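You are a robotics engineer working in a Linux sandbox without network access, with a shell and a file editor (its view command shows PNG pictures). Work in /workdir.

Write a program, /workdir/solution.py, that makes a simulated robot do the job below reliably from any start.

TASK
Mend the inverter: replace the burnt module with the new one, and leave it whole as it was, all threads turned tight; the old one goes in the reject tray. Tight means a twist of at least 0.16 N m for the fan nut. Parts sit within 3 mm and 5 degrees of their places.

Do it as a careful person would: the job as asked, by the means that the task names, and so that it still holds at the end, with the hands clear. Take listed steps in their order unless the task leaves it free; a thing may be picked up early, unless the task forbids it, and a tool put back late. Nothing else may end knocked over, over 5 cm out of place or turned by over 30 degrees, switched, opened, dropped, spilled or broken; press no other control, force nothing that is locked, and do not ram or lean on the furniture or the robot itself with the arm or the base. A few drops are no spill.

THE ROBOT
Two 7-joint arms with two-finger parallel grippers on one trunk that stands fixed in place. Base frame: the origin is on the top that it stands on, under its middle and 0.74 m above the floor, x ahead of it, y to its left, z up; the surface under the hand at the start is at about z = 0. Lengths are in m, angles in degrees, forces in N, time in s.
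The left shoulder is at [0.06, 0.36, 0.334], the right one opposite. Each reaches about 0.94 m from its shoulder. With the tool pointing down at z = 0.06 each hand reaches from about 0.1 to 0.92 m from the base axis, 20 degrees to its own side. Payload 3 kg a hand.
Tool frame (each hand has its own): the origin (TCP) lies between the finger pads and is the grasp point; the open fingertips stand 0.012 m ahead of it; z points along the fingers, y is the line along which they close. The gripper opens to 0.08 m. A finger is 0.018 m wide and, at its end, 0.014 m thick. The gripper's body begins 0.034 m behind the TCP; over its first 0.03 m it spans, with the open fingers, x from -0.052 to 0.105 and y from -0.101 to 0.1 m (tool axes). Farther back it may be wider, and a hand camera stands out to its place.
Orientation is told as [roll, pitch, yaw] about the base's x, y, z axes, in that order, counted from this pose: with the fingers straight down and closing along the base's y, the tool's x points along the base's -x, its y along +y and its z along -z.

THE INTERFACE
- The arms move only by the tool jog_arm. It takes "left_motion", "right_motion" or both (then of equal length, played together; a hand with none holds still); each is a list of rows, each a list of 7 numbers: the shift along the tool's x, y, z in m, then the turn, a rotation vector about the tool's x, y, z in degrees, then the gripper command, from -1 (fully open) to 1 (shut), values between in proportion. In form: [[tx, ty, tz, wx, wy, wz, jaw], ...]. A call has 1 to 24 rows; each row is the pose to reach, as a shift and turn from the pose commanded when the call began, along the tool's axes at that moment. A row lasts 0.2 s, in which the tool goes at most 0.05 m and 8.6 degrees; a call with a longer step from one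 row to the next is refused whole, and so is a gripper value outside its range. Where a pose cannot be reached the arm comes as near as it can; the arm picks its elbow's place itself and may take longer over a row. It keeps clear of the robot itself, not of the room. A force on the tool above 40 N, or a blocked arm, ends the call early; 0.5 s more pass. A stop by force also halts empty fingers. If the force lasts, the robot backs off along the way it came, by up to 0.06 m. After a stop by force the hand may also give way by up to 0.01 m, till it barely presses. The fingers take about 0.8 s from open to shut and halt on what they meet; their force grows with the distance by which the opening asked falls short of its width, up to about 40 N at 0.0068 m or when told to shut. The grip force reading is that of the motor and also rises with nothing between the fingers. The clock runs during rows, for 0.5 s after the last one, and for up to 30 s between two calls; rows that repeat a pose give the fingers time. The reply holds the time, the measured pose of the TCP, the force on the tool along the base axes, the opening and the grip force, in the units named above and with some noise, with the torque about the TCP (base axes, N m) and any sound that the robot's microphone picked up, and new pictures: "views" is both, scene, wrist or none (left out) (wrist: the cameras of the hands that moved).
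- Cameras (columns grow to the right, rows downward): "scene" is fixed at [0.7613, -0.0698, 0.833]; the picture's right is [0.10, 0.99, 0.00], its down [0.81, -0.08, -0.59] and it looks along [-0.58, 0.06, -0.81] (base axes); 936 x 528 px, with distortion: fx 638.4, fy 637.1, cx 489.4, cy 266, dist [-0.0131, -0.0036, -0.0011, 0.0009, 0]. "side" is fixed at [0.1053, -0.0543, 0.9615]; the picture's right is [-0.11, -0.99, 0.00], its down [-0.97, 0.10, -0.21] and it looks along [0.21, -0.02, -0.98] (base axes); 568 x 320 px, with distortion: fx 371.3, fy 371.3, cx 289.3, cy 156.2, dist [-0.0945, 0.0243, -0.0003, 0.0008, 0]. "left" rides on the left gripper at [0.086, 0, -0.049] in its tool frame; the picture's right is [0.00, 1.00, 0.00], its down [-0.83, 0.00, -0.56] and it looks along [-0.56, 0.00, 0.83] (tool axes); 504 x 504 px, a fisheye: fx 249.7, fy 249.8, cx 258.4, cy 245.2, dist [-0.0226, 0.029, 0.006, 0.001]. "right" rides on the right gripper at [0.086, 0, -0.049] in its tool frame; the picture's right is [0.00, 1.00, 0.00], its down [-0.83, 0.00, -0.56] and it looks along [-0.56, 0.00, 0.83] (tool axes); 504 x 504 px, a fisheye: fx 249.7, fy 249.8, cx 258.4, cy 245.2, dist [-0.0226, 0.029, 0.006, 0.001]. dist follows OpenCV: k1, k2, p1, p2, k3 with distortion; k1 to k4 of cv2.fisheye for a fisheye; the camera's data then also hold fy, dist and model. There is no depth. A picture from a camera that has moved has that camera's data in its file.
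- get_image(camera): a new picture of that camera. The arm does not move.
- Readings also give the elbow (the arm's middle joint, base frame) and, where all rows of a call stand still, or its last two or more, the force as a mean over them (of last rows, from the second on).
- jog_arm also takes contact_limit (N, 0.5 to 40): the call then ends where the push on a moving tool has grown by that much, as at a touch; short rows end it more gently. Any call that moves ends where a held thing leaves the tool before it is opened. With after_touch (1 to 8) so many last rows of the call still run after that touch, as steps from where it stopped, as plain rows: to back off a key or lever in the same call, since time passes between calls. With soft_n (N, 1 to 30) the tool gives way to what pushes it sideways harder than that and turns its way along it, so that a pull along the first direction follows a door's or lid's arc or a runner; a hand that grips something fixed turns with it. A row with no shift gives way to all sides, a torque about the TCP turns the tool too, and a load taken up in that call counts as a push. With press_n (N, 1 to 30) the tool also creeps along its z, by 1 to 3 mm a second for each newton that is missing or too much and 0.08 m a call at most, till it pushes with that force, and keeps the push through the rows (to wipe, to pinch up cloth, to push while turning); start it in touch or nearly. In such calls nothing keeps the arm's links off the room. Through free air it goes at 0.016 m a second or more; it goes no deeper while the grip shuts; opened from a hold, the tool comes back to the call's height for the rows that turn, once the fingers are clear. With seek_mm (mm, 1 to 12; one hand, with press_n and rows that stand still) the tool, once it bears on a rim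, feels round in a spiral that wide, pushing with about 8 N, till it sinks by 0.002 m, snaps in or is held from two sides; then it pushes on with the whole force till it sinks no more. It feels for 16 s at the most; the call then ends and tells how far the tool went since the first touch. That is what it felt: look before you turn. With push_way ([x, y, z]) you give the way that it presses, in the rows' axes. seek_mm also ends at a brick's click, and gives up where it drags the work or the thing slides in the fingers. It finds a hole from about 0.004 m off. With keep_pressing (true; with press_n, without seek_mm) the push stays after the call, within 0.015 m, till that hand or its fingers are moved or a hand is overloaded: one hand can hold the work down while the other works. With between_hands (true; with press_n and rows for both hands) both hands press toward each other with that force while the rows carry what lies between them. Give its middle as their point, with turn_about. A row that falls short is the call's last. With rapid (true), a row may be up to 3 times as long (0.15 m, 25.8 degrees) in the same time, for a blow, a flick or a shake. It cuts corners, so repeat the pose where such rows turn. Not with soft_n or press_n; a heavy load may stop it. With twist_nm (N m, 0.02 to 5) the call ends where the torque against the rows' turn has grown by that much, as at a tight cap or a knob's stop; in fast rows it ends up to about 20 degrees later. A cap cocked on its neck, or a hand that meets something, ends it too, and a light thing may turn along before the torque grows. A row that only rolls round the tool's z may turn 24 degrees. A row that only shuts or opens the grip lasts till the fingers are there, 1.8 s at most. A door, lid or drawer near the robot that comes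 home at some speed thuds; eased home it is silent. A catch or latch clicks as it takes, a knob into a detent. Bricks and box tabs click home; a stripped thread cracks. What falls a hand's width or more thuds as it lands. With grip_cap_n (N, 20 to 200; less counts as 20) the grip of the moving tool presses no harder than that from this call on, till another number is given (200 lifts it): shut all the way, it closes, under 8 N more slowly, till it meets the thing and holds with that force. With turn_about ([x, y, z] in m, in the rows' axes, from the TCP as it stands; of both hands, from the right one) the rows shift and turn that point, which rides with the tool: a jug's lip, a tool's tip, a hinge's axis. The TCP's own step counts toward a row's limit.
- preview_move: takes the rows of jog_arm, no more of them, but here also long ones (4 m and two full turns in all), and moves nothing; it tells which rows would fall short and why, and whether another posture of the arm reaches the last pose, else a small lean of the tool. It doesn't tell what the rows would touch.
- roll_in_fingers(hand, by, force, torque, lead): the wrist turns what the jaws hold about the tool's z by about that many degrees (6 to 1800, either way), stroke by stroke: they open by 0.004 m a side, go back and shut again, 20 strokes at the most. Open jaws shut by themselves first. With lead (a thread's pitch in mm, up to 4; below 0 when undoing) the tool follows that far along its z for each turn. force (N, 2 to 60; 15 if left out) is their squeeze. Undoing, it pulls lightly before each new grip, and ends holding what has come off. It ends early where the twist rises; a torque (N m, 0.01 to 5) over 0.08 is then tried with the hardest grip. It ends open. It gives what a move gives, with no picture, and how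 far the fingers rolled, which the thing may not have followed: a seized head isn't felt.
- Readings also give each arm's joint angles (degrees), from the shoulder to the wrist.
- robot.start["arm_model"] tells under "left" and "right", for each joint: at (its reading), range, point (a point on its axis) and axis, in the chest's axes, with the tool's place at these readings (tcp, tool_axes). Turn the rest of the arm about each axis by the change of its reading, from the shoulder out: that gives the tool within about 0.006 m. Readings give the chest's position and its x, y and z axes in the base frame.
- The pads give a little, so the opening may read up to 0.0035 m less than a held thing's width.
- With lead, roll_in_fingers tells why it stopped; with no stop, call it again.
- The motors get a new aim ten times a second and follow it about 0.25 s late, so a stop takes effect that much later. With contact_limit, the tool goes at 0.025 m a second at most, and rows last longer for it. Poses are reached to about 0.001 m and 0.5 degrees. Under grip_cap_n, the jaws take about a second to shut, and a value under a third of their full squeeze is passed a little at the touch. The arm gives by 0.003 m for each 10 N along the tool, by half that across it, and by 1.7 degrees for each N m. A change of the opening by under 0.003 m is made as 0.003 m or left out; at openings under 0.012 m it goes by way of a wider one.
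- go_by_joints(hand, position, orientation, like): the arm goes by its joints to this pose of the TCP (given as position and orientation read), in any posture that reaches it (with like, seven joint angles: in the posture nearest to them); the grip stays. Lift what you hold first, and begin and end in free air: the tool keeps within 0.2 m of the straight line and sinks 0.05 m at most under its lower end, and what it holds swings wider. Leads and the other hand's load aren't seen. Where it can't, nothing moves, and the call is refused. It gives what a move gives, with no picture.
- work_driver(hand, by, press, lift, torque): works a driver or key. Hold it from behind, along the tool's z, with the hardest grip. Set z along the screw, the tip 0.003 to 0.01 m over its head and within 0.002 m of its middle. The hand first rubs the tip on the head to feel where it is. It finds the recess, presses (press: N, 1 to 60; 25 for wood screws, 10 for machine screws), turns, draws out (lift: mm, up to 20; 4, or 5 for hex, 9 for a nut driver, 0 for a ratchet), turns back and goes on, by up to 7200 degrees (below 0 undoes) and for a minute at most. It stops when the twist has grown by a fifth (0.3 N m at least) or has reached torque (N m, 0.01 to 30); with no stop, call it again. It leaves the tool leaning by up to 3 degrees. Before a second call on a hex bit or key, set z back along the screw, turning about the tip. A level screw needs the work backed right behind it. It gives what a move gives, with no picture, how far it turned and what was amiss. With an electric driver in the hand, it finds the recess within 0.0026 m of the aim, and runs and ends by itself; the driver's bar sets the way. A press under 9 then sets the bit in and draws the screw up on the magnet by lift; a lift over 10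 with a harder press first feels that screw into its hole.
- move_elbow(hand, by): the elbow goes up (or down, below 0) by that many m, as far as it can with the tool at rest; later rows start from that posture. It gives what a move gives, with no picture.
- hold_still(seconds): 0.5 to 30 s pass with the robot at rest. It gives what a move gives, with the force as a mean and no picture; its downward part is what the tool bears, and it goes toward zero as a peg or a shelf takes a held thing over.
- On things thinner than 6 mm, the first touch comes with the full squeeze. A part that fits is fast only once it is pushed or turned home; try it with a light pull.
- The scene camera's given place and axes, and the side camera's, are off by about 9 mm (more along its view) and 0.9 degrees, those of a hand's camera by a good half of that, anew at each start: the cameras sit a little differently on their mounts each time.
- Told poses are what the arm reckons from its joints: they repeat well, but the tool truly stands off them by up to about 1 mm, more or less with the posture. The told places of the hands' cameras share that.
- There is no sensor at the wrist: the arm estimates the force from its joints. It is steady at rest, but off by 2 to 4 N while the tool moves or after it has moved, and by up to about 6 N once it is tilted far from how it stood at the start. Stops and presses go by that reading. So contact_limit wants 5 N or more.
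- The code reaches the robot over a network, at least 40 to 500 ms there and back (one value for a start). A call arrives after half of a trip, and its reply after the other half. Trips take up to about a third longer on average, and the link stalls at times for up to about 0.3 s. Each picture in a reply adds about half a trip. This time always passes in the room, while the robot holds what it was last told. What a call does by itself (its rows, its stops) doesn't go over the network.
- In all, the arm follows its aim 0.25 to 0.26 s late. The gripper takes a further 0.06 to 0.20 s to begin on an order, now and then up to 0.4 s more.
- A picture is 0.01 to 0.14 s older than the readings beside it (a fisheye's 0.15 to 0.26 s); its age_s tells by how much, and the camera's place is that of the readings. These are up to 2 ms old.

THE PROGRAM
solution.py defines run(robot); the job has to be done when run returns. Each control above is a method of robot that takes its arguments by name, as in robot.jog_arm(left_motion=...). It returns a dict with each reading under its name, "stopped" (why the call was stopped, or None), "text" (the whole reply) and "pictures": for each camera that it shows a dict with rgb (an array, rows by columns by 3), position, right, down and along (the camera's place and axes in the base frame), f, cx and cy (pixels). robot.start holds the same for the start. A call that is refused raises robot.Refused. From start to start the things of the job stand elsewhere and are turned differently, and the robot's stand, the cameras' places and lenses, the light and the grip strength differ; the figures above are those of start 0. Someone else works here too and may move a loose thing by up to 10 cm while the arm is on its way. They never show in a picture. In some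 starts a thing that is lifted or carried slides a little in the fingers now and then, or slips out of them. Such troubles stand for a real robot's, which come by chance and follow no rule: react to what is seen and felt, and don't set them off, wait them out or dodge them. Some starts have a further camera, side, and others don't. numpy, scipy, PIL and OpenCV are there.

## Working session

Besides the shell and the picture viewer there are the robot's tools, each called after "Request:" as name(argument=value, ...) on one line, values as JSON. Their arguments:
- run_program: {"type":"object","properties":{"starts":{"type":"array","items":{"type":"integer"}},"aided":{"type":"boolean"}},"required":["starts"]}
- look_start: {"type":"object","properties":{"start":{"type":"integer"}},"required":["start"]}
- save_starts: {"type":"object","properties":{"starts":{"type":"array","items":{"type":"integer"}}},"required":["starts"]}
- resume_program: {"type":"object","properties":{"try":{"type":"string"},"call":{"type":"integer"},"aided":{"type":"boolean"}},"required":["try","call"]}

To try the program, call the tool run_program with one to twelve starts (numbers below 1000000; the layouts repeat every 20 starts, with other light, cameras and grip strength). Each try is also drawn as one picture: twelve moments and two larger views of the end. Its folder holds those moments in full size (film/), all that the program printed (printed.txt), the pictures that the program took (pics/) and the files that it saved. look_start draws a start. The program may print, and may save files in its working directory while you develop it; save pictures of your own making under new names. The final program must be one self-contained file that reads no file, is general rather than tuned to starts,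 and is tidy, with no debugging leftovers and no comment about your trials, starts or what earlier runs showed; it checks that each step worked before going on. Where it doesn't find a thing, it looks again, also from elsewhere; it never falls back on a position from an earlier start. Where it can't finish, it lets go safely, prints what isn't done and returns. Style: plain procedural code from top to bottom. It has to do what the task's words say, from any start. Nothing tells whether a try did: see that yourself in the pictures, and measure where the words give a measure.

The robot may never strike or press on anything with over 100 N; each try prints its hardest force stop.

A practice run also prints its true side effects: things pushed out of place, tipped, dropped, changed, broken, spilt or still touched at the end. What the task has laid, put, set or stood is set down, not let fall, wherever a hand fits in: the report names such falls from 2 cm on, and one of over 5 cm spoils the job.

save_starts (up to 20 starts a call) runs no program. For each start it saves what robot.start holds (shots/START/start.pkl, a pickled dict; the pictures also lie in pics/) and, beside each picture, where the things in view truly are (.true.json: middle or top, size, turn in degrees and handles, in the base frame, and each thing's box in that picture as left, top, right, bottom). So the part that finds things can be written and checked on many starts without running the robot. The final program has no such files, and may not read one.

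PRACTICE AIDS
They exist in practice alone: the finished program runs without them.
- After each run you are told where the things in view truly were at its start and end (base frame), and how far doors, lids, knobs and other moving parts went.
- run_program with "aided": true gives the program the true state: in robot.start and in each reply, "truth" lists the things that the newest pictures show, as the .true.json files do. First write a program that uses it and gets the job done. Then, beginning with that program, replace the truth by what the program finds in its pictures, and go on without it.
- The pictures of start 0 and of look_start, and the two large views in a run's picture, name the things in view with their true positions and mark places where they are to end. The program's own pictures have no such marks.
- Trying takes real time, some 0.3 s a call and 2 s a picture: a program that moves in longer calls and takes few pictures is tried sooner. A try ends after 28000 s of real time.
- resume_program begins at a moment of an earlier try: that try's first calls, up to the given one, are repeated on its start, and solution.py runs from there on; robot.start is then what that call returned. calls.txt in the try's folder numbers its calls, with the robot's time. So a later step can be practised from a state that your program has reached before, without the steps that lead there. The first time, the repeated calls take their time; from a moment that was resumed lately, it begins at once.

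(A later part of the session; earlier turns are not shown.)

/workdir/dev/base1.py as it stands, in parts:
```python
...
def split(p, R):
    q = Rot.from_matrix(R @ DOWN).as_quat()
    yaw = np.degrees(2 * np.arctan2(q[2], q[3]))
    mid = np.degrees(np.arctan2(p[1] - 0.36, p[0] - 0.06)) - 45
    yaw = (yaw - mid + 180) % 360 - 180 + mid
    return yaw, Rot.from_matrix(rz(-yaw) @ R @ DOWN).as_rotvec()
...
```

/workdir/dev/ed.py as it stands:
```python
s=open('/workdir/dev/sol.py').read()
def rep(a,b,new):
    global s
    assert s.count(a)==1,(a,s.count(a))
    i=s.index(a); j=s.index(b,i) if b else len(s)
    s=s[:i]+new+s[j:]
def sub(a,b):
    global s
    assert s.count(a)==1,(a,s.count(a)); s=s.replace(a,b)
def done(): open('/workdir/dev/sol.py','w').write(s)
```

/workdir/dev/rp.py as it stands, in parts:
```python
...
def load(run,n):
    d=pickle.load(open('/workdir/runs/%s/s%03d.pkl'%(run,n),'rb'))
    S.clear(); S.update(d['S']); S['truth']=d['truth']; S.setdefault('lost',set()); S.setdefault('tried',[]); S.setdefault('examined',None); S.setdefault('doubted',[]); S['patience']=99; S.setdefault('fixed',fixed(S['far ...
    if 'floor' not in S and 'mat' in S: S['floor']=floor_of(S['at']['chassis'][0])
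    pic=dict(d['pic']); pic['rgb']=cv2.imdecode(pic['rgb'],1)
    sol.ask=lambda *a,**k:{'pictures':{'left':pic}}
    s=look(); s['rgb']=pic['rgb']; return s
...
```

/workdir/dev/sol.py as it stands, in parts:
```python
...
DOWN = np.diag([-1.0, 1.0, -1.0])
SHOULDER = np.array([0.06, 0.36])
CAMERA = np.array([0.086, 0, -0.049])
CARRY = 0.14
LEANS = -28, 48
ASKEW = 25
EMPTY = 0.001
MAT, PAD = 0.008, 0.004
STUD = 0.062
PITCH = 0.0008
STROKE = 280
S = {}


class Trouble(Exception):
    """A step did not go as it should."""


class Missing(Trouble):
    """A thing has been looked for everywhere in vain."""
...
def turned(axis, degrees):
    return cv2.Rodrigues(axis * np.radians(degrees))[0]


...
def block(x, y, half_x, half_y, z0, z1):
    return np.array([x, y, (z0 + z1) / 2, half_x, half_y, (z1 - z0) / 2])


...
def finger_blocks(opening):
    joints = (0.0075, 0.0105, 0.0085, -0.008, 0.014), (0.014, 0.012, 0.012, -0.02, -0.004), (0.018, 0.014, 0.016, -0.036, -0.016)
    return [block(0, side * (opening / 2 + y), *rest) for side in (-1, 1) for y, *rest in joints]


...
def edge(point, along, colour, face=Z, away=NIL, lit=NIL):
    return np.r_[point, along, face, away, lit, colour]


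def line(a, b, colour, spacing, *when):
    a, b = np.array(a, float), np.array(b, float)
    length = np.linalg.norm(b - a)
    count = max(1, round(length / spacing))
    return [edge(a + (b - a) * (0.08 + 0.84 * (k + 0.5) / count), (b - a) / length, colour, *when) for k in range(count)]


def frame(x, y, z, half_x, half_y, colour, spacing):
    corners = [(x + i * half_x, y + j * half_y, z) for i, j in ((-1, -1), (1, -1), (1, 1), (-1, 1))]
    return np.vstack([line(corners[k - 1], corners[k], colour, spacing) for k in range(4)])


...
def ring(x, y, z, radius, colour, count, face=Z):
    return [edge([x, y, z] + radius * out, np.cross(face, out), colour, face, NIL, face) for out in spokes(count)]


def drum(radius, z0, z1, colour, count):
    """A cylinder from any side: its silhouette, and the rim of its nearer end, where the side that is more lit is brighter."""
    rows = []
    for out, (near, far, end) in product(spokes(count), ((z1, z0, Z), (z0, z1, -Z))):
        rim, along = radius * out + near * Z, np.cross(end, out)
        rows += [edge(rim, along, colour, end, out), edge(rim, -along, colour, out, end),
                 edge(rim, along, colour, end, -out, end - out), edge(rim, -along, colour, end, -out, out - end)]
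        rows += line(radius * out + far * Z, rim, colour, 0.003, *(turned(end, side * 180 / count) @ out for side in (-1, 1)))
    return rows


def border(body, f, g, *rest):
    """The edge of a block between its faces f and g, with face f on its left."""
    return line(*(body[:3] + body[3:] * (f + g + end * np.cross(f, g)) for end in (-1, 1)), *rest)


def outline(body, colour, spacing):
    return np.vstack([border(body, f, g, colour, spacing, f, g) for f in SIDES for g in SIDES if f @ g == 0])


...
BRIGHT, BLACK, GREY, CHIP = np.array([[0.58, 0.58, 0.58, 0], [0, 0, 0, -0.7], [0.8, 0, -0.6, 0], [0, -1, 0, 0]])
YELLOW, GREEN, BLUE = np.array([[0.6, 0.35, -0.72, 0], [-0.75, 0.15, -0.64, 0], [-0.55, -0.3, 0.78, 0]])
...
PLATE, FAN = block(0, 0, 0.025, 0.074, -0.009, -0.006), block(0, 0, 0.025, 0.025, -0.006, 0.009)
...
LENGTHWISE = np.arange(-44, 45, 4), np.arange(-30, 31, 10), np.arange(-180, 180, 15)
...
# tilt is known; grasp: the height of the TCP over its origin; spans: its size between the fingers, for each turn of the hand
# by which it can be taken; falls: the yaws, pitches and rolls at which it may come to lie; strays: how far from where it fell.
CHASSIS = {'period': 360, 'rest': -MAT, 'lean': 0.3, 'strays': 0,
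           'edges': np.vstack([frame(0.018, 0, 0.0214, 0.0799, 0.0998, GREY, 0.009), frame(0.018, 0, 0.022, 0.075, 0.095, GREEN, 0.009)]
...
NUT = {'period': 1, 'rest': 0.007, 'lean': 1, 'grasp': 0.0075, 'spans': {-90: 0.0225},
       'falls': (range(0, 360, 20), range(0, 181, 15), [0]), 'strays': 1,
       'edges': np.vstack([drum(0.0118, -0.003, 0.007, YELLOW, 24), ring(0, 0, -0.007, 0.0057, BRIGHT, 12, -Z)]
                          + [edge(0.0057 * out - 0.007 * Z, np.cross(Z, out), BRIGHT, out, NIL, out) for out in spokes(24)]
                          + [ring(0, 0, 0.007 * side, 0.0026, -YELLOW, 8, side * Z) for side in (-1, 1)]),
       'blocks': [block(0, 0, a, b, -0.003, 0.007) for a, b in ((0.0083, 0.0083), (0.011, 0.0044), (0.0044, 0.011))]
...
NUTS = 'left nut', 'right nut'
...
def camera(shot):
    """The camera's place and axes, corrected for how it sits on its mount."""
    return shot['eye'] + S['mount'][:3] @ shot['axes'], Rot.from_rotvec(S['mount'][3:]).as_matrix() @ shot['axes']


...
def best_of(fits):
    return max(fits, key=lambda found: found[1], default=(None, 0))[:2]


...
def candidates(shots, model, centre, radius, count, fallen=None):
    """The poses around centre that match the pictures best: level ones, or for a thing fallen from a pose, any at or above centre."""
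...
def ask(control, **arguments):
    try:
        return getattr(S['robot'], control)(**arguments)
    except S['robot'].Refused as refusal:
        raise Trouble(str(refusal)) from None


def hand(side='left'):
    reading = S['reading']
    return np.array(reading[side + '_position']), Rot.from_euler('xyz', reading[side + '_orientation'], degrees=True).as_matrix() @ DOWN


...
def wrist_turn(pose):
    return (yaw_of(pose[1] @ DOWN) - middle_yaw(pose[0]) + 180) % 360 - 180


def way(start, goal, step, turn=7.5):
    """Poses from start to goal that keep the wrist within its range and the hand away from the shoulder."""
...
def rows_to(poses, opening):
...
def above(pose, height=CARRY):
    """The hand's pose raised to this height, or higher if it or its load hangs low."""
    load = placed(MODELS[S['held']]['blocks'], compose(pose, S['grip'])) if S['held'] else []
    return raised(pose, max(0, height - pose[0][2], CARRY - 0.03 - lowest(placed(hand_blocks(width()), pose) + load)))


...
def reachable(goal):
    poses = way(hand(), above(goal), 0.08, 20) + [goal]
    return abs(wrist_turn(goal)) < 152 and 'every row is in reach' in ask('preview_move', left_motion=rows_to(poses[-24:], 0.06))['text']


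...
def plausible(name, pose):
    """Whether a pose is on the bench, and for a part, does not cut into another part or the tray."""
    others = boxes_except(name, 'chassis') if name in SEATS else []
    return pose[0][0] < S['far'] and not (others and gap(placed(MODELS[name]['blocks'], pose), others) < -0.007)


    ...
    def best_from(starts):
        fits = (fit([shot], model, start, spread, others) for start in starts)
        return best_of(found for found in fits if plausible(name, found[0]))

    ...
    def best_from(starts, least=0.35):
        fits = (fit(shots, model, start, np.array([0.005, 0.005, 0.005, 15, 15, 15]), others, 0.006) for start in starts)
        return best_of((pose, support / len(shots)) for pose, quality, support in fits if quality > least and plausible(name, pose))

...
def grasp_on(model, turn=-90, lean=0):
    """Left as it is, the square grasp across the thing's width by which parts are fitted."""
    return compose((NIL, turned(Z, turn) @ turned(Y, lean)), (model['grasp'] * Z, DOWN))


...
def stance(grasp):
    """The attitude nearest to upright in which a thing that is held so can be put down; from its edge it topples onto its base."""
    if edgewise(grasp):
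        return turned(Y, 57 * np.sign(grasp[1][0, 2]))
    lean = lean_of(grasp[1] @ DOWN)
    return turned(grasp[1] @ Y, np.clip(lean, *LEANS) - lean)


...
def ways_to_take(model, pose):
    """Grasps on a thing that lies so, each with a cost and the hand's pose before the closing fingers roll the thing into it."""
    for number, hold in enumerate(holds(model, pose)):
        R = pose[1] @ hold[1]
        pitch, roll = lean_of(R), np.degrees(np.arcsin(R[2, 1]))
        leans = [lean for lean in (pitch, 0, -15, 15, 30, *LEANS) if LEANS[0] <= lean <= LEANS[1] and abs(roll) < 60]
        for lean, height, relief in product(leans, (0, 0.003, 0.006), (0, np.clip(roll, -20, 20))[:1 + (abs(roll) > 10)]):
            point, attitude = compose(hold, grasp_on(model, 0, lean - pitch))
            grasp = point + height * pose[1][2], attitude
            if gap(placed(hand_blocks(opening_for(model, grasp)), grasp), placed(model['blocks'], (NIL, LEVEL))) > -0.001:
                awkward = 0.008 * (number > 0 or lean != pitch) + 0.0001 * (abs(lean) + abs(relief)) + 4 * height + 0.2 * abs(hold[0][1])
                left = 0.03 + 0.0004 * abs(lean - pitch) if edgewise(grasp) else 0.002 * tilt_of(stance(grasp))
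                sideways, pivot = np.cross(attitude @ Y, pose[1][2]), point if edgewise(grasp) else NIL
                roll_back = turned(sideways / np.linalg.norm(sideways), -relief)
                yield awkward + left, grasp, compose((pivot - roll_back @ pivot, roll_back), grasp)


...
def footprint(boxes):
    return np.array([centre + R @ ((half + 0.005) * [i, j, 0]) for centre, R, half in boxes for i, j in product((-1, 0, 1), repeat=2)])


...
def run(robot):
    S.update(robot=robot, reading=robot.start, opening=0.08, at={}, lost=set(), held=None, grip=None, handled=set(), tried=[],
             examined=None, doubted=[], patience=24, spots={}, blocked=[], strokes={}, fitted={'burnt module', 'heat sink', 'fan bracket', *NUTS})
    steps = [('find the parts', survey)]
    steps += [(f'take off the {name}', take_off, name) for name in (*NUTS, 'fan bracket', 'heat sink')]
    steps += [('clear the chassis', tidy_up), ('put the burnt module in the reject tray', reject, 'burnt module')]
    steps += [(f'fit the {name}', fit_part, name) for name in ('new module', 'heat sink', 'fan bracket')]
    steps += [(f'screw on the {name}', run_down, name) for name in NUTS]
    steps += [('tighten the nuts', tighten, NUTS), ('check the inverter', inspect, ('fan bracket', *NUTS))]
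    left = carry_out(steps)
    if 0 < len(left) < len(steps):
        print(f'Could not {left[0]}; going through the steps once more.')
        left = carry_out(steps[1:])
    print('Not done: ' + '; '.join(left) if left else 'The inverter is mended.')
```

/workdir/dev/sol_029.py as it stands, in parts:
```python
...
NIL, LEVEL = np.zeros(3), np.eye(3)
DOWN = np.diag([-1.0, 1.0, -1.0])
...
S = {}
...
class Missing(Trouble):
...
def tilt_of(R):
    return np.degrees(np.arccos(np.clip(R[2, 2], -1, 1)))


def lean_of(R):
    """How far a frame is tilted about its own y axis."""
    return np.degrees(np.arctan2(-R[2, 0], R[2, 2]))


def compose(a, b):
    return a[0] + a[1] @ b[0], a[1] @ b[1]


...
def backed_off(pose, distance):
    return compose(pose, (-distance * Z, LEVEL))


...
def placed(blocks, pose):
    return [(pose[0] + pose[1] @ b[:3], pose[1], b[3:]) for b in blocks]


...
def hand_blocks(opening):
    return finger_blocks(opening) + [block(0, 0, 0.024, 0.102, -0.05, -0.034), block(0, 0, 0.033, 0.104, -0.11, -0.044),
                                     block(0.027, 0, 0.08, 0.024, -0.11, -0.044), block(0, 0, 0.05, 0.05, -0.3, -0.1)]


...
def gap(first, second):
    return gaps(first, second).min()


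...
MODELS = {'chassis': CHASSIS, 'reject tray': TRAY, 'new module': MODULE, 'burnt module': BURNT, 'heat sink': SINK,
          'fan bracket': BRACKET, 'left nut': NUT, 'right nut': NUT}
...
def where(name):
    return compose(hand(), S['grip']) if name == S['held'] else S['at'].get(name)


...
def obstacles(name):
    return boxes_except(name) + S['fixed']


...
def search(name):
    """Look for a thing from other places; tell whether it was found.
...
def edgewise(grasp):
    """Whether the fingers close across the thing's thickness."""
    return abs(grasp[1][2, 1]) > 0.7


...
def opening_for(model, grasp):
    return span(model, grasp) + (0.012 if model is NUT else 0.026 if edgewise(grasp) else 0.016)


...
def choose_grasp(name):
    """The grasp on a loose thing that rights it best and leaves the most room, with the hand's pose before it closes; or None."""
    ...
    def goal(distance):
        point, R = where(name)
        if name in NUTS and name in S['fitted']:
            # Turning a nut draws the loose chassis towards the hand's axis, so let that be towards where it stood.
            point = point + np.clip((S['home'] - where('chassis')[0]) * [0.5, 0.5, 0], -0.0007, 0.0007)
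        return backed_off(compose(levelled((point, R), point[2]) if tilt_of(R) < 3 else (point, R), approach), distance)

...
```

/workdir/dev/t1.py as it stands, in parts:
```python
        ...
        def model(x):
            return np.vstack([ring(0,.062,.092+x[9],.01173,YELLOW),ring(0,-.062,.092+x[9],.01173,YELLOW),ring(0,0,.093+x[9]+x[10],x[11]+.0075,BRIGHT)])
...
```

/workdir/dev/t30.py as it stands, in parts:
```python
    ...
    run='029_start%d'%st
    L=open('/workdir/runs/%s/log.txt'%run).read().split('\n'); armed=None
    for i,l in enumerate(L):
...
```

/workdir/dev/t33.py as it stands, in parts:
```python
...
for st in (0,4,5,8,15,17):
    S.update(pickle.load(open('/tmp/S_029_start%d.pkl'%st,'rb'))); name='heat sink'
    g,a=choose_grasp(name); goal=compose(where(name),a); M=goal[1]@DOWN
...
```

View /workdir/view/a.png

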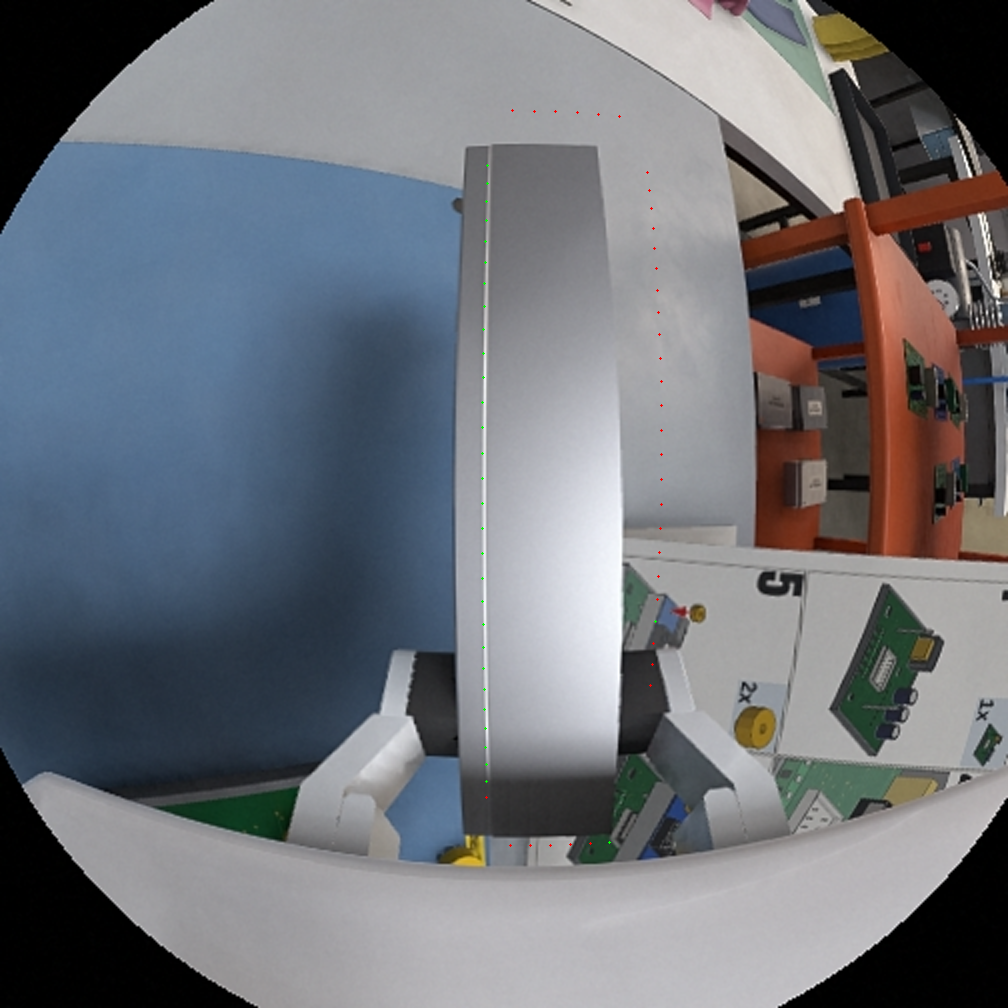

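```bash
cd /workdir/dev; cat > t34.py <<'E'
from rp import *
import importlib.util,re
spec=importlib.util.spec_from_file_location('old','sol_029.py'); old=importlib.util.module_from_spec(spec); spec.loader.exec_module(old); old.reachable=sol.reachable
for st in range(20):
    run='029_start%d'%st
    try: L=open('/workdir/runs/%s/log.txt'%run).read().split('\n')
    except: continue
    want=None; seen=set()
    for i,l in enumerate(L):
        if l.startswith('<< choose_grasp') and re.search(r' t(90|89|91)\.\d \|',l): want=L[i-1].split("'")[1] if L[i-1].startswith('>>') else [m for m in L[:i] if m.startswith('>> choose')][-1].split("'")[1]
        if want and l.startswith('  shot'):
            name=want; want=None
            if name in seen: continue
            seen.add(name); load(run,int(l.split()[1])); S['tried']=[]; model=MODELS[name]; at=dict(S['at'])
            for m in (old,sol):
                S['at']=dict(at); old.S.update(S)
                ch=m.choose_grasp(name)
                if not ch: print(st,name,'none'); continue
                g,a=ch; P=m.where(name); goal=compose(P,a); M=goal[1]@DOWN; B=placed(model['blocks'],(NIL,LEVEL)); hb=hand_blocks(opening_for(model,g))
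                print(st,name[:4],m.__name__,'tilt %.0f edge %d %s lean %.0f roll %.0f room %.1f'%(tilt_of(P[1]),edgewise(g),(g[0]*1e3).round(),lean_of(M),np.degrees(np.arcsin(M[2,1])),1e3*gap(placed(hb,goal),obstacles(name))),'self',[round(float(1e3*gap(placed(hb,backed_off(a,d)),B)),1) for d in (0,.01,.02)],'rel',np.degrees(np.arcsin(g[1][1,2])).round())
E
python t34.py
```

```text
2 fan  old tilt 124 edge 1 [-17. -40.  -7.] lean -0 roll -34 room 16.7 self [3.0, 4.5, 4.5] rel 0.0
2 fan  sol tilt 124 edge 1 [-17. -40.  -7.] lean -0 roll -34 room 16.7 self [3.0, 4.5, 4.5] rel 0.0
8 heat old tilt 43 edge 1 [-16. -44.  -0.] lean 0 roll 27 room 16.2 self [-2.3, -3.1, 0.5] rel 18.0
8 heat sol tilt 43 edge 1 [-17. -58.  -0.] lean -18 roll 27 room 11.2 self [4.7, 8.0, 8.6] rel 0.0
12 fan  old tilt 140 edge 1 [-17. -40.  -7.] lean -0 roll -30 room 14.7 self [3.0, 3.1, 3.1] rel 0.0
12 fan  sol tilt 140 edge 1 [-17. -40.  -7.] lean -0 roll -30 room 12.9 self [3.0, 4.5, 4.5] rel 0.0
15 fan  old tilt 90 edge 1 [-17. -58.  -7.] lean -0 roll -0 room 5.0 self [12.0, 12.0, 12.0] rel -1.0
15 fan  sol tilt 90 edge 1 [-17. -58.  -7.] lean 1 roll -0 room 4.9 self [12.0, 12.0, 12.0] rel 0.0
17 fan  old tilt 133 edge 1 [-17. -40.  -7.] lean 0 roll -23 room 18.6 self [3.0, 3.1, 3.1] rel 0.0
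17 fan  sol tilt 133 edge 1 [-17. -40.  -7.] lean -0 roll -23 room 17.6 self [3.0, 4.5, 4.5] rel 0.0
18 fan  old tilt 90 edge 1 [-17. -58.  -7.] lean -0 roll -0 room 20.0 self [12.0, 12.0, 12.0] rel -0.0
18 fan  sol tilt 90 edge 1 [-17. -58.  -7.] lean 0 roll -0 room 19.9 self [12.0, 12.0, 12.0] rel 0.0
```

```bash
cd /workdir/dev; awk 'length>132{print FILENAME":"FNR": "length}' sol.py; python -m pyflakes sol.py 2>&1 | head; python - <<'E'
import ast,re
src=open('sol.py').read(); t=ast.parse(src)
names=[n.name for n in t.body if isinstance(n,(ast.FunctionDef,ast.ClassDef))]
for n in t.body:
    if isinstance(n,ast.Assign):
        for x in ast.walk(n.targets[0]):
            if isinstance(x,ast.Name): names.append(x.id)
print([n for n in names if len(re.findall(r'\b'+n+r'\b',src))<2])
E
export OMP_NUM_THREADS=1 OPENBLAS_NUM_THREADS=1
(python t18.py "heat sink" 025_start{0,3,6,9} > /tmp/o1 2>&1 & python t18.py "heat sink" 025_start{10,11,14,16} > /tmp/o2 2>&1; wait); cat /tmp/o1 /tmp/o2
```

```text
sol.py:195: 136
sol.py:213: 138
sol.py:214: 135
sol.py:216: 136
sol.py:218: 140
sol.py:260: 137
sol.py:357: 134
sol.py:404: 136
sol.py:430: 140
sol.py:541: 137
sol.py:623: 135
sol.py:636: 133
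sol.py:762: 136
sol.py:844: 134
sol.py:862: 137
sol.py:985: 135
sol.py:989: 137
sol.py:993: 137
sol.py:996: 141
sol.py:1018: 139
sol.py:1135: 135
sol.py:1327: 146
python3.13: No module named pyflakes
['run']
  heat sink              n26 err 0.81/1.1 tilt 0.34/0.8 q old 0.94/0.80 new 0.94/0.81
  heat sink hand         n12 err 0.77/1.5 tilt 0.36/0.7 q old 0.84/0.74 new 0.84/0.74
  heat sink              n26 err 1.02/1.8 tilt 0.26/0.4 q old 0.96/0.86 new 0.96/0.86
  heat sink hand         n12 err 1.00/1.7 tilt 0.33/0.7 q old 0.88/0.79 new 0.88/0.79
```

```bash
cd /workdir/dev; cp sol.py sol_030a.py; awk 'length>130{print FNR": "$0}' sol.py
```

```text
195:            'edges': np.vstack([frame(0.018, 0, 0.0214, 0.0799, 0.0998, GREY, 0.009), frame(0.018, 0, 0.022, 0.075, 0.095, GREEN, 0.009)]
213:                            + [ring(0, y, -0.012 + 0.003 * side, 0.0032, -BRIGHT, 12, side * Z) for y in (-STUD, STUD) for side in (-1, 1)]
214:                            + [line((s * 0.007, s * 0.074, -0.009), (-s * 0.007, s * 0.074, -0.009), BRIGHT, 0.0033) for s in (-1, 1)]),
216: BRACKET = {'period': 180, 'rest': 0.009, 'lean': 2, 'grasp': 0.0085, 'spans': {-90: 0.05, 0: 0.05}, 'falls': LENGTHWISE, 'strays': 0.13,
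218:                               + [ring(0, y, -0.0075 + 0.0015 * side, 0.003, -BLUE, 12, side * Z) for y in (-STUD, STUD) for side in (-1, 1)]
260:     return (np.hypot(d[..., 0], d[..., 1]) < 268) & (uv[..., 1] < 424 - 0.00085 * d[..., 0] ** 2) & (uv.min(-1) > 6) & (uv[..., 0] < 497)
357:     """The poses around centre that match the pictures best: level ones, or for a thing fallen from a pose, any at or above centre."""
404:     return np.array(reading[side + '_position']), Rot.from_euler('xyz', reading[side + '_orientation'], degrees=True).as_matrix() @ DOWN
430:     count = int(max(np.linalg.norm(goal[0] - start[0]) / step, np.hypot(yaws[1] - yaws[0], np.linalg.norm(leans[1] - leans[0])) / turn)) + 1
541:     return abs(wrist_turn(goal)) < 152 and 'every row is in reach' in ask('preview_move', left_motion=rows_to(poses[-24:], 0.06))['text']
546:     for side, goals in (('left', [above(hand(), 0.36)[0]]), ('right', [above(hand('right'), 0.4)[0], np.array([0.3, -0.62, 0.4])])):
623:         pose, quality = best_of([(pose, quality), best_from(candidates([shot], MODELS[name], centre, radius, 2 + int(radius / 0.05)))])
636:     """Look at a place from three sides; give the pose in which a part would lie near it, and how well the pictures bear that out."""
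639:         return best_of((pose, support / len(shots)) for pose, quality, support in fits if quality > least and plausible(name, pose))
762:         return np.concatenate([(camera(shot)[0] + seen @ camera(shot)[1] - expected).ravel() for shot, seen in views] + [0.03 * x[3:6]])
836:     """The attitude nearest to upright in which a thing that is held so can be put down; from its edge it topples onto its base."""
844:     """Frames on a thing that lies so, with y across the fingers; a long thing that has rolled over can be taken by its upper edge."""
862:                 awkward = 0.008 * (number > 0 or lean != pitch) + 0.0001 * (abs(lean) + abs(relief)) + 4 * height + 0.2 * abs(hold[0][1])
985:     return np.array([centre + R @ ((half + 0.005) * [i, j, 0]) for centre, R, half in boxes for i, j in product((-1, 0, 1), repeat=2)])
989:     """Reserve a pose on even ground, if it can be on the mat and near the chassis, where the hand can leave a part and take it again."""
993:     again = compose((NIL, attitude.T), grasp_on(model)) if tilt_of(attitude) < 60 else compose((NIL, turned(grasp[1] @ Y, swing)), grasp)
996:     tips = footprint(placed(finger_blocks(opening_for(model, grasp))[::3], grasp) if model is NUT else placed(model['blocks'], (NIL, LEVEL)))
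1018:                 and gap([(*compose(pose, box[:2]), box[2]) for box in hands], upright) > 0.008 * room and reachable(compose(pose, grasp))):
1135:             options.append((0.1 * np.hypot(x, y) + 0.001 * abs(lean) + 0.00001 * abs(wrist_turn(goal)) - min(room, 0.006), pose, goal))
1327:              examined=None, doubted=[], patience=24, spots={}, blocked=[], strokes={}, fitted={'burnt module', 'heat sink', 'fan bracket', *NUTS})
```

```bash
cd /workdir/dev; cat > e1.py <<'E'
from ed import *
sub("""np.vstack([frame(0.018, 0, 0.0214, 0.0799, 0.0998, GREY, 0.009), frame(0.018, 0, 0.022, 0.075, 0.095, GREEN, 0.009)]
""", """np.vstack([frame(0.018, 0, 0.0214, 0.0799, 0.0998, GREY, 0.009)]
                              + [frame(0.018, 0, 0.022, 0.075, 0.095, GREEN, 0.009)]
""")
sub("""def drum(radius""", '''def stud_holes(z0, z1, radius, colour):
    return np.vstack([ring(0, y, z, radius, colour, 12, face) for y in (-STUD, STUD) for z, face in ((z0, -Z), (z1, Z))])


def drum(radius''')
sub("""                           + [ring(0, y, -0.012 + 0.003 * side, 0.0032, -BRIGHT, 12, side * Z) for y in (-STUD, STUD) for side in (-1, 1)]
                           + [line((s * 0.007, s * 0.074, -0.009), (-s * 0.007, s * 0.074, -0.009), BRIGHT, 0.0033) for s in (-1, 1)]),
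""", """                           + [stud_holes(-0.015, -0.009, 0.0032, -BRIGHT)]
                           + [border(block(0, 0, 0.007, 0.074, -0.015, -0.009), Z, end, BRIGHT, 0.0033) for end in (-Y, Y)]),
""")
sub("""'spans': {-90: 0.05, 0: 0.05}, 'falls': LENGTHWISE, 'strays': 0.13,
           'edges': np.vstack([outline(PLATE, BLUE, 0.007), outline(FAN, BLACK, 0.007), ring(0, 0, 0.0082, 0.00815, BRIGHT, 16)]
                              + [ring(0, y, -0.0075 + 0.0015 * side, 0.003, -BLUE, 12, side * Z) for y in (-STUD, STUD) for side in (-1, 1)]
                              + [ring(0, 0, -0.009, 0.0206, -BLUE, 24, -Z)]),
""", """'spans': {-90: 0.05, 0: 0.05},
           'falls': LENGTHWISE, 'strays': 0.13,
           'edges': np.vstack([outline(PLATE, BLUE, 0.007), outline(FAN, BLACK, 0.007), ring(0, 0, 0.0082, 0.00815, BRIGHT, 16),
                               stud_holes(-0.009, -0.006, 0.003, -BLUE), ring(0, 0, -0.009, 0.0206, -BLUE, 24, -Z)]),
""")
sub("""    return (np.hypot(d[..., 0], d[..., 1]) < 268) & (uv[..., 1] < 424 - 0.00085 * d[..., 0] ** 2) & (uv.min(-1) > 6) & (uv[..., 0] < 497)
""", """    inside = (np.hypot(d[..., 0], d[..., 1]) < 268) & (uv.min(-1) > 6) & (uv[..., 0] < 497)
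    return inside & (uv[..., 1] < 424 - 0.00085 * d[..., 0] ** 2)
""")
sub('''"""The poses around centre that match the pictures best: level ones, or for a thing fallen from a pose, any at or above centre."""''',
    '''"""The poses around centre that match the pictures best: level ones, or, given the pose it has fallen from, any from there up."""'''.replace("level ones, or, given the pose it has fallen from, any from there up", "level ones, or any for a thing that has fallen from a pose"))
sub("""    reading = S['reading']
    return np.array(reading[side + '_position']), Rot.from_euler('xyz', reading[side + '_orientation'], degrees=True).as_matrix() @ DOWN
""", """    position, angles = S['reading'][side + '_position'], S['reading'][side + '_orientation']
    return np.array(position), Rot.from_euler('xyz', angles, degrees=True).as_matrix() @ DOWN
""")
sub("""    count = int(max(np.linalg.norm(goal[0] - start[0]) / step, np.hypot(yaws[1] - yaws[0], np.linalg.norm(leans[1] - leans[0])) / turn)) + 1
""", """    angle = np.hypot(yaws[1] - yaws[0], np.linalg.norm(leans[1] - leans[0]))
    count = int(max(np.linalg.norm(goal[0] - start[0]) / step, angle / turn)) + 1
""")
sub("""    poses = way(hand(), above(goal), 0.08, 20) + [goal]
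    return abs(wrist_turn(goal)) < 152 and 'every row is in reach' in ask('preview_move', left_motion=rows_to(poses[-24:], 0.06))['text']
""", """    rows = rows_to((way(hand(), above(goal), 0.08, 20) + [goal])[-24:], 0.06)
    return abs(wrist_turn(goal)) < 152 and 'every row is in reach' in ask('preview_move', left_motion=rows)['text']
""")
sub("""    for side, goals in (('left', [above(hand(), 0.36)[0]]), ('right', [above(hand('right'), 0.4)[0], np.array([0.3, -0.62, 0.4])])):
        for goal in goals:
            shift = hand(side)[1].T @ (goal - hand(side)[0])
            count = int(np.linalg.norm(shift) / 0.04) + 1
            rows = [np.r_[shift * (k + 1) / count, 0, 0, 0, -1].tolist() for k in range(count)]
            S['reading'] = ask('jog_arm', **{side + '_motion': rows})
            if np.linalg.norm(goal - hand(side)[0]) > 0.03:
                raise Trouble(f'the {side} hand could not move clear')
""", """    for side, goal in (('left', above(hand(), 0.36)[0]), ('right', above(hand('right'), 0.4)[0]), ('right', PARKED)):
        shift = hand(side)[1].T @ (goal - hand(side)[0])
        count = int(np.linalg.norm(shift) / 0.04) + 1
        rows = [np.r_[shift * (k + 1) / count, 0, 0, 0, -1].tolist() for k in range(count)]
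        S['reading'] = ask('jog_arm', **{side + '_motion': rows})
        if np.linalg.norm(goal - hand(side)[0]) > 0.03:
            raise Trouble(f'the {side} hand could not move clear')
""")
sub("""        pose, quality = best_of([(pose, quality), best_from(candidates([shot], MODELS[name], centre, radius, 2 + int(radius / 0.05)))])
""", """        starts = candidates([shot], MODELS[name], centre, radius, 2 + int(radius / 0.05))
        pose, quality = best_of([(pose, quality), best_from(starts)])
""")
sub('''"""Look at a place from three sides; give the pose in which a part would lie near it, and how well the pictures bear that out."""''',
    '''"""Look at a place from three sides; give the part's likeliest pose near it, and how well the pictures bear that out."""''')
sub("""        return best_of((pose, support / len(shots)) for pose, quality, support in fits if quality > least and plausible(name, pose))
""", """        return best_of((pose, votes / len(shots)) for pose, quality, votes in fits if quality > least and plausible(name, pose))
""")
sub("""        return np.concatenate([(camera(shot)[0] + seen @ camera(shot)[1] - expected).ravel() for shot, seen in views] + [0.03 * x[3:6]])
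""", """        misses = [camera(shot)[0] + seen @ camera(shot)[1] - expected for shot, seen in views]
        return np.r_[np.ravel(misses), 0.03 * x[3:6]]
""")
sub('''"""The attitude nearest to upright in which a thing that is held so can be put down; from its edge it topples onto its base."""''',
    '''"""The most upright attitude in which a thing that is held so can be put down; from its edge it topples onto its base."""''')
sub('''"""Frames on a thing that lies so, with y across the fingers; a long thing that has rolled over can be taken by its upper edge."""''',
    '''"""Frames on a thing that lies so, with y across the fingers; a long thing on its side can be taken by its upper edge."""''')
sub("""                awkward = 0.008 * (number > 0 or lean != pitch) + 0.0001 * (abs(lean) + abs(relief)) + 4 * height + 0.2 * abs(hold[0][1])
                left = 0.03 + 0.0004 * abs(lean - pitch) if edgewise(grasp) else 0.002 * tilt_of(stance(grasp))
""", """                cost = 0.008 * (number > 0 or lean != pitch) + 0.0001 * (abs(lean) + abs(relief))
                cost += 4 * height + 0.2 * abs(hold[0][1])
                cost += 0.03 + 0.0004 * abs(lean - pitch) if edgewise(grasp) else 0.002 * tilt_of(stance(grasp))
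""")
sub("yield awkward + left, grasp,", "yield cost, grasp,")
sub("""    return np.array([centre + R @ ((half + 0.005) * [i, j, 0]) for centre, R, half in boxes for i, j in product((-1, 0, 1), repeat=2)])
""", """    return np.array([centre + R @ ((half + 0.005) * [i, j, 0])
                     for centre, R, half in boxes for i, j in product((-1, 0, 1), repeat=2)])
""")
sub('''"""Reserve a pose on even ground, if it can be on the mat and near the chassis, where the hand can leave a part and take it again."""''',
    '''"""Reserve a pose on even ground, best on the mat near the chassis, where the hand can leave a part and take it again."""''')
sub("""    again = compose((NIL, attitude.T), grasp_on(model)) if tilt_of(attitude) < 60 else compose((NIL, turned(grasp[1] @ Y, swing)), grasp)
""", """    again = compose((NIL, attitude.T), grasp_on(model))
    if tilt_of(attitude) >= 60:
        again = compose((NIL, turned(grasp[1] @ Y, swing)), grasp)
""")
sub("""    tips = footprint(placed(finger_blocks(opening_for(model, grasp))[::3], grasp) if model is NUT else placed(model['blocks'], (NIL, LEVEL)))
""", """    tips = footprint(placed(finger_blocks(opening_for(model, grasp))[::3], grasp)) if model is NUT else corners
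""")
sub("""                and gap([(*compose(pose, box[:2]), box[2]) for box in hands], upright) > 0.008 * room and reachable(compose(pose, grasp))):
""", """                and gap([(*compose(pose, box[:2]), box[2]) for box in hands], upright) > 0.008 * room
                and reachable(compose(pose, grasp))):
""")
sub("""            options.append((0.1 * np.hypot(x, y) + 0.001 * abs(lean) + 0.00001 * abs(wrist_turn(goal)) - min(room, 0.006), pose, goal))
""", """            cost = 0.1 * np.hypot(x, y) + 0.001 * abs(lean) + 0.00001 * abs(wrist_turn(goal)) - min(room, 0.006)
            options.append((cost, pose, goal))
""")
rep("    S.update(robot=robot, reading=robot.start", "    steps = [('find the parts'", """    S.update(robot=robot, reading=robot.start, opening=0.08, held=None, grip=None, handled=set(), tried=[],
             at={}, fitted={'burnt module', 'heat sink', 'fan bracket', *NUTS}, strokes={}, spots={}, blocked=[],
             lost=set(), examined=None, doubted=[], patience=24)
""")
rep("SHOULDER = np.array([0.06, 0.36])", "\n\nclass Trouble", """SHOULDER = np.array([0.06, 0.36])
PARKED = np.array([0.3, -0.62, 0.4])   # where the right hand waits
CAMERA = np.array([0.086, 0, -0.049])  # in the hand's frame
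CARRY = 0.14                           # the hand's height between places
LEANS = -28, 48                        # how far the hand may lean about the line of its fingers
ASKEW = 25                             # a part that is tilted more than this does not stand on its base
EMPTY = 0.001                          # the opening of fingers that hold nothing
MAT, PAD = 0.008, 0.004                # thicknesses
STUD = 0.062                           # the studs' distance from the socket
PITCH = 0.0008                         # of their thread
STROKE = 280                           # the turn given to a nut with one grip

# What is known so far. at: the things' poses; fitted: the parts that are on the chassis; lost: those to be looked for anew;
# held, grip: the part in the hand and its pose there; handled, tried: the part last reached for and the grasps that failed;
# strokes: those given to each nut; spots, blocked: places to lay parts aside and places that proved to be taken;
# examined, doubted, patience: the part just found by a search, the places found so, and how many wide searches are left.
S = {}
""")
sub("# by which it can be taken; falls: the yaws, pitches and rolls at which it may come to lie; strays: how far from where it fell.\n",
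    "# by which it can be taken; falls: the yaws, pitches and rolls at which it may come to lie; strays: how far from where it fell;\n# edges: what shows of it; blocks: the room that it takes up.\n")
done()
E
python e1.py; awk 'length>130{print FNR": "length}' sol.py; python - <<'E'
import importlib.util,numpy as np
def L(n):
    spec=importlib.util.spec_from_file_location(n,n+'.py'); m=importlib.util.module_from_spec(spec); spec.loader.exec_module(m); return m
a,b=L('sol'),L('sol_030a')
for k in a.MODELS:
    A,B=a.MODELS[k]['edges'],b.MODELS[k]['edges']
    print(k,A.shape,B.shape,np.abs(A-B).max() if A.shape==B.shape else None)
E
sed -n 1,45p sol.py
```

```text
chassis (228, 19) (228, 19) 0.0
reject tray (272, 19) (272, 19) 0.0
new module (254, 19) (254, 19) 0.0
burnt module (214, 19) (214, 19) 0.0
heat sink (424, 19) (424, 19) 1.734723475976807e-18
fan bracket (448, 19) (448, 19) 0.0
left nut (388, 19) (388, 19) 0.0
right nut (388, 19) (388, 19) 0.0
"""Mend the inverter with the left hand, guided by that hand's camera.

Things are found by fitting edge models to the pictures. A pose is a pair (position, rotation matrix) in the base frame.
"""
from contextlib import suppress
from itertools import product

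import cv2
import numpy as np
from scipy.optimize import least_squares
from scipy.spatial.transform import Rotation as Rot

X, Y, Z = np.eye(3)
SIDES = X, Y, Z, -X, -Y, -Z
NIL, LEVEL = np.zeros(3), np.eye(3)
DOWN = np.diag([-1.0, 1.0, -1.0])
SHOULDER = np.array([0.06, 0.36])
PARKED = np.array([0.3, -0.62, 0.4])   # where the right hand waits
CAMERA = np.array([0.086, 0, -0.049])  # in the hand's frame
CARRY = 0.14                           # the hand's height between places
LEANS = -28, 48                        # how far the hand may lean about the line of its fingers
ASKEW = 25                             # a part that is tilted more than this does not stand on its base
EMPTY = 0.001                          # the opening of fingers that hold nothing
MAT, PAD = 0.008, 0.004                # thicknesses
STUD = 0.062                           # the studs' distance from the socket
PITCH = 0.0008                         # of their thread
STROKE = 280                           # the turn given to a nut with one grip

# What is known so far. at: the things' poses; fitted: the parts that are on the chassis; lost: those to be looked for anew;
# held, grip: the part in the hand and its pose there; handled, tried: the part last reached for and the grasps that failed;
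# strokes: those given to each nut; spots, blocked: places to lay parts aside and places that proved to be taken;
# examined, doubted, patience: the part just found by a search, the places found so, and how many wide searches are left.
S = {}


class Trouble(Exception):
    """A step did not go as it should."""


class Missing(Trouble):
    """A thing has been looked for everywhere in vain."""


# Poses and boxes. A block is [centre, half sizes] in its owner's frame; a box is a block placed in the base frame.
```

```bash
cd /workdir; cp dev/sol.py dev/sol_030.py; cp dev/sol.py solution.py; python -c "import solution"; rm -rf __pycache__
```

```text
(no output)
```

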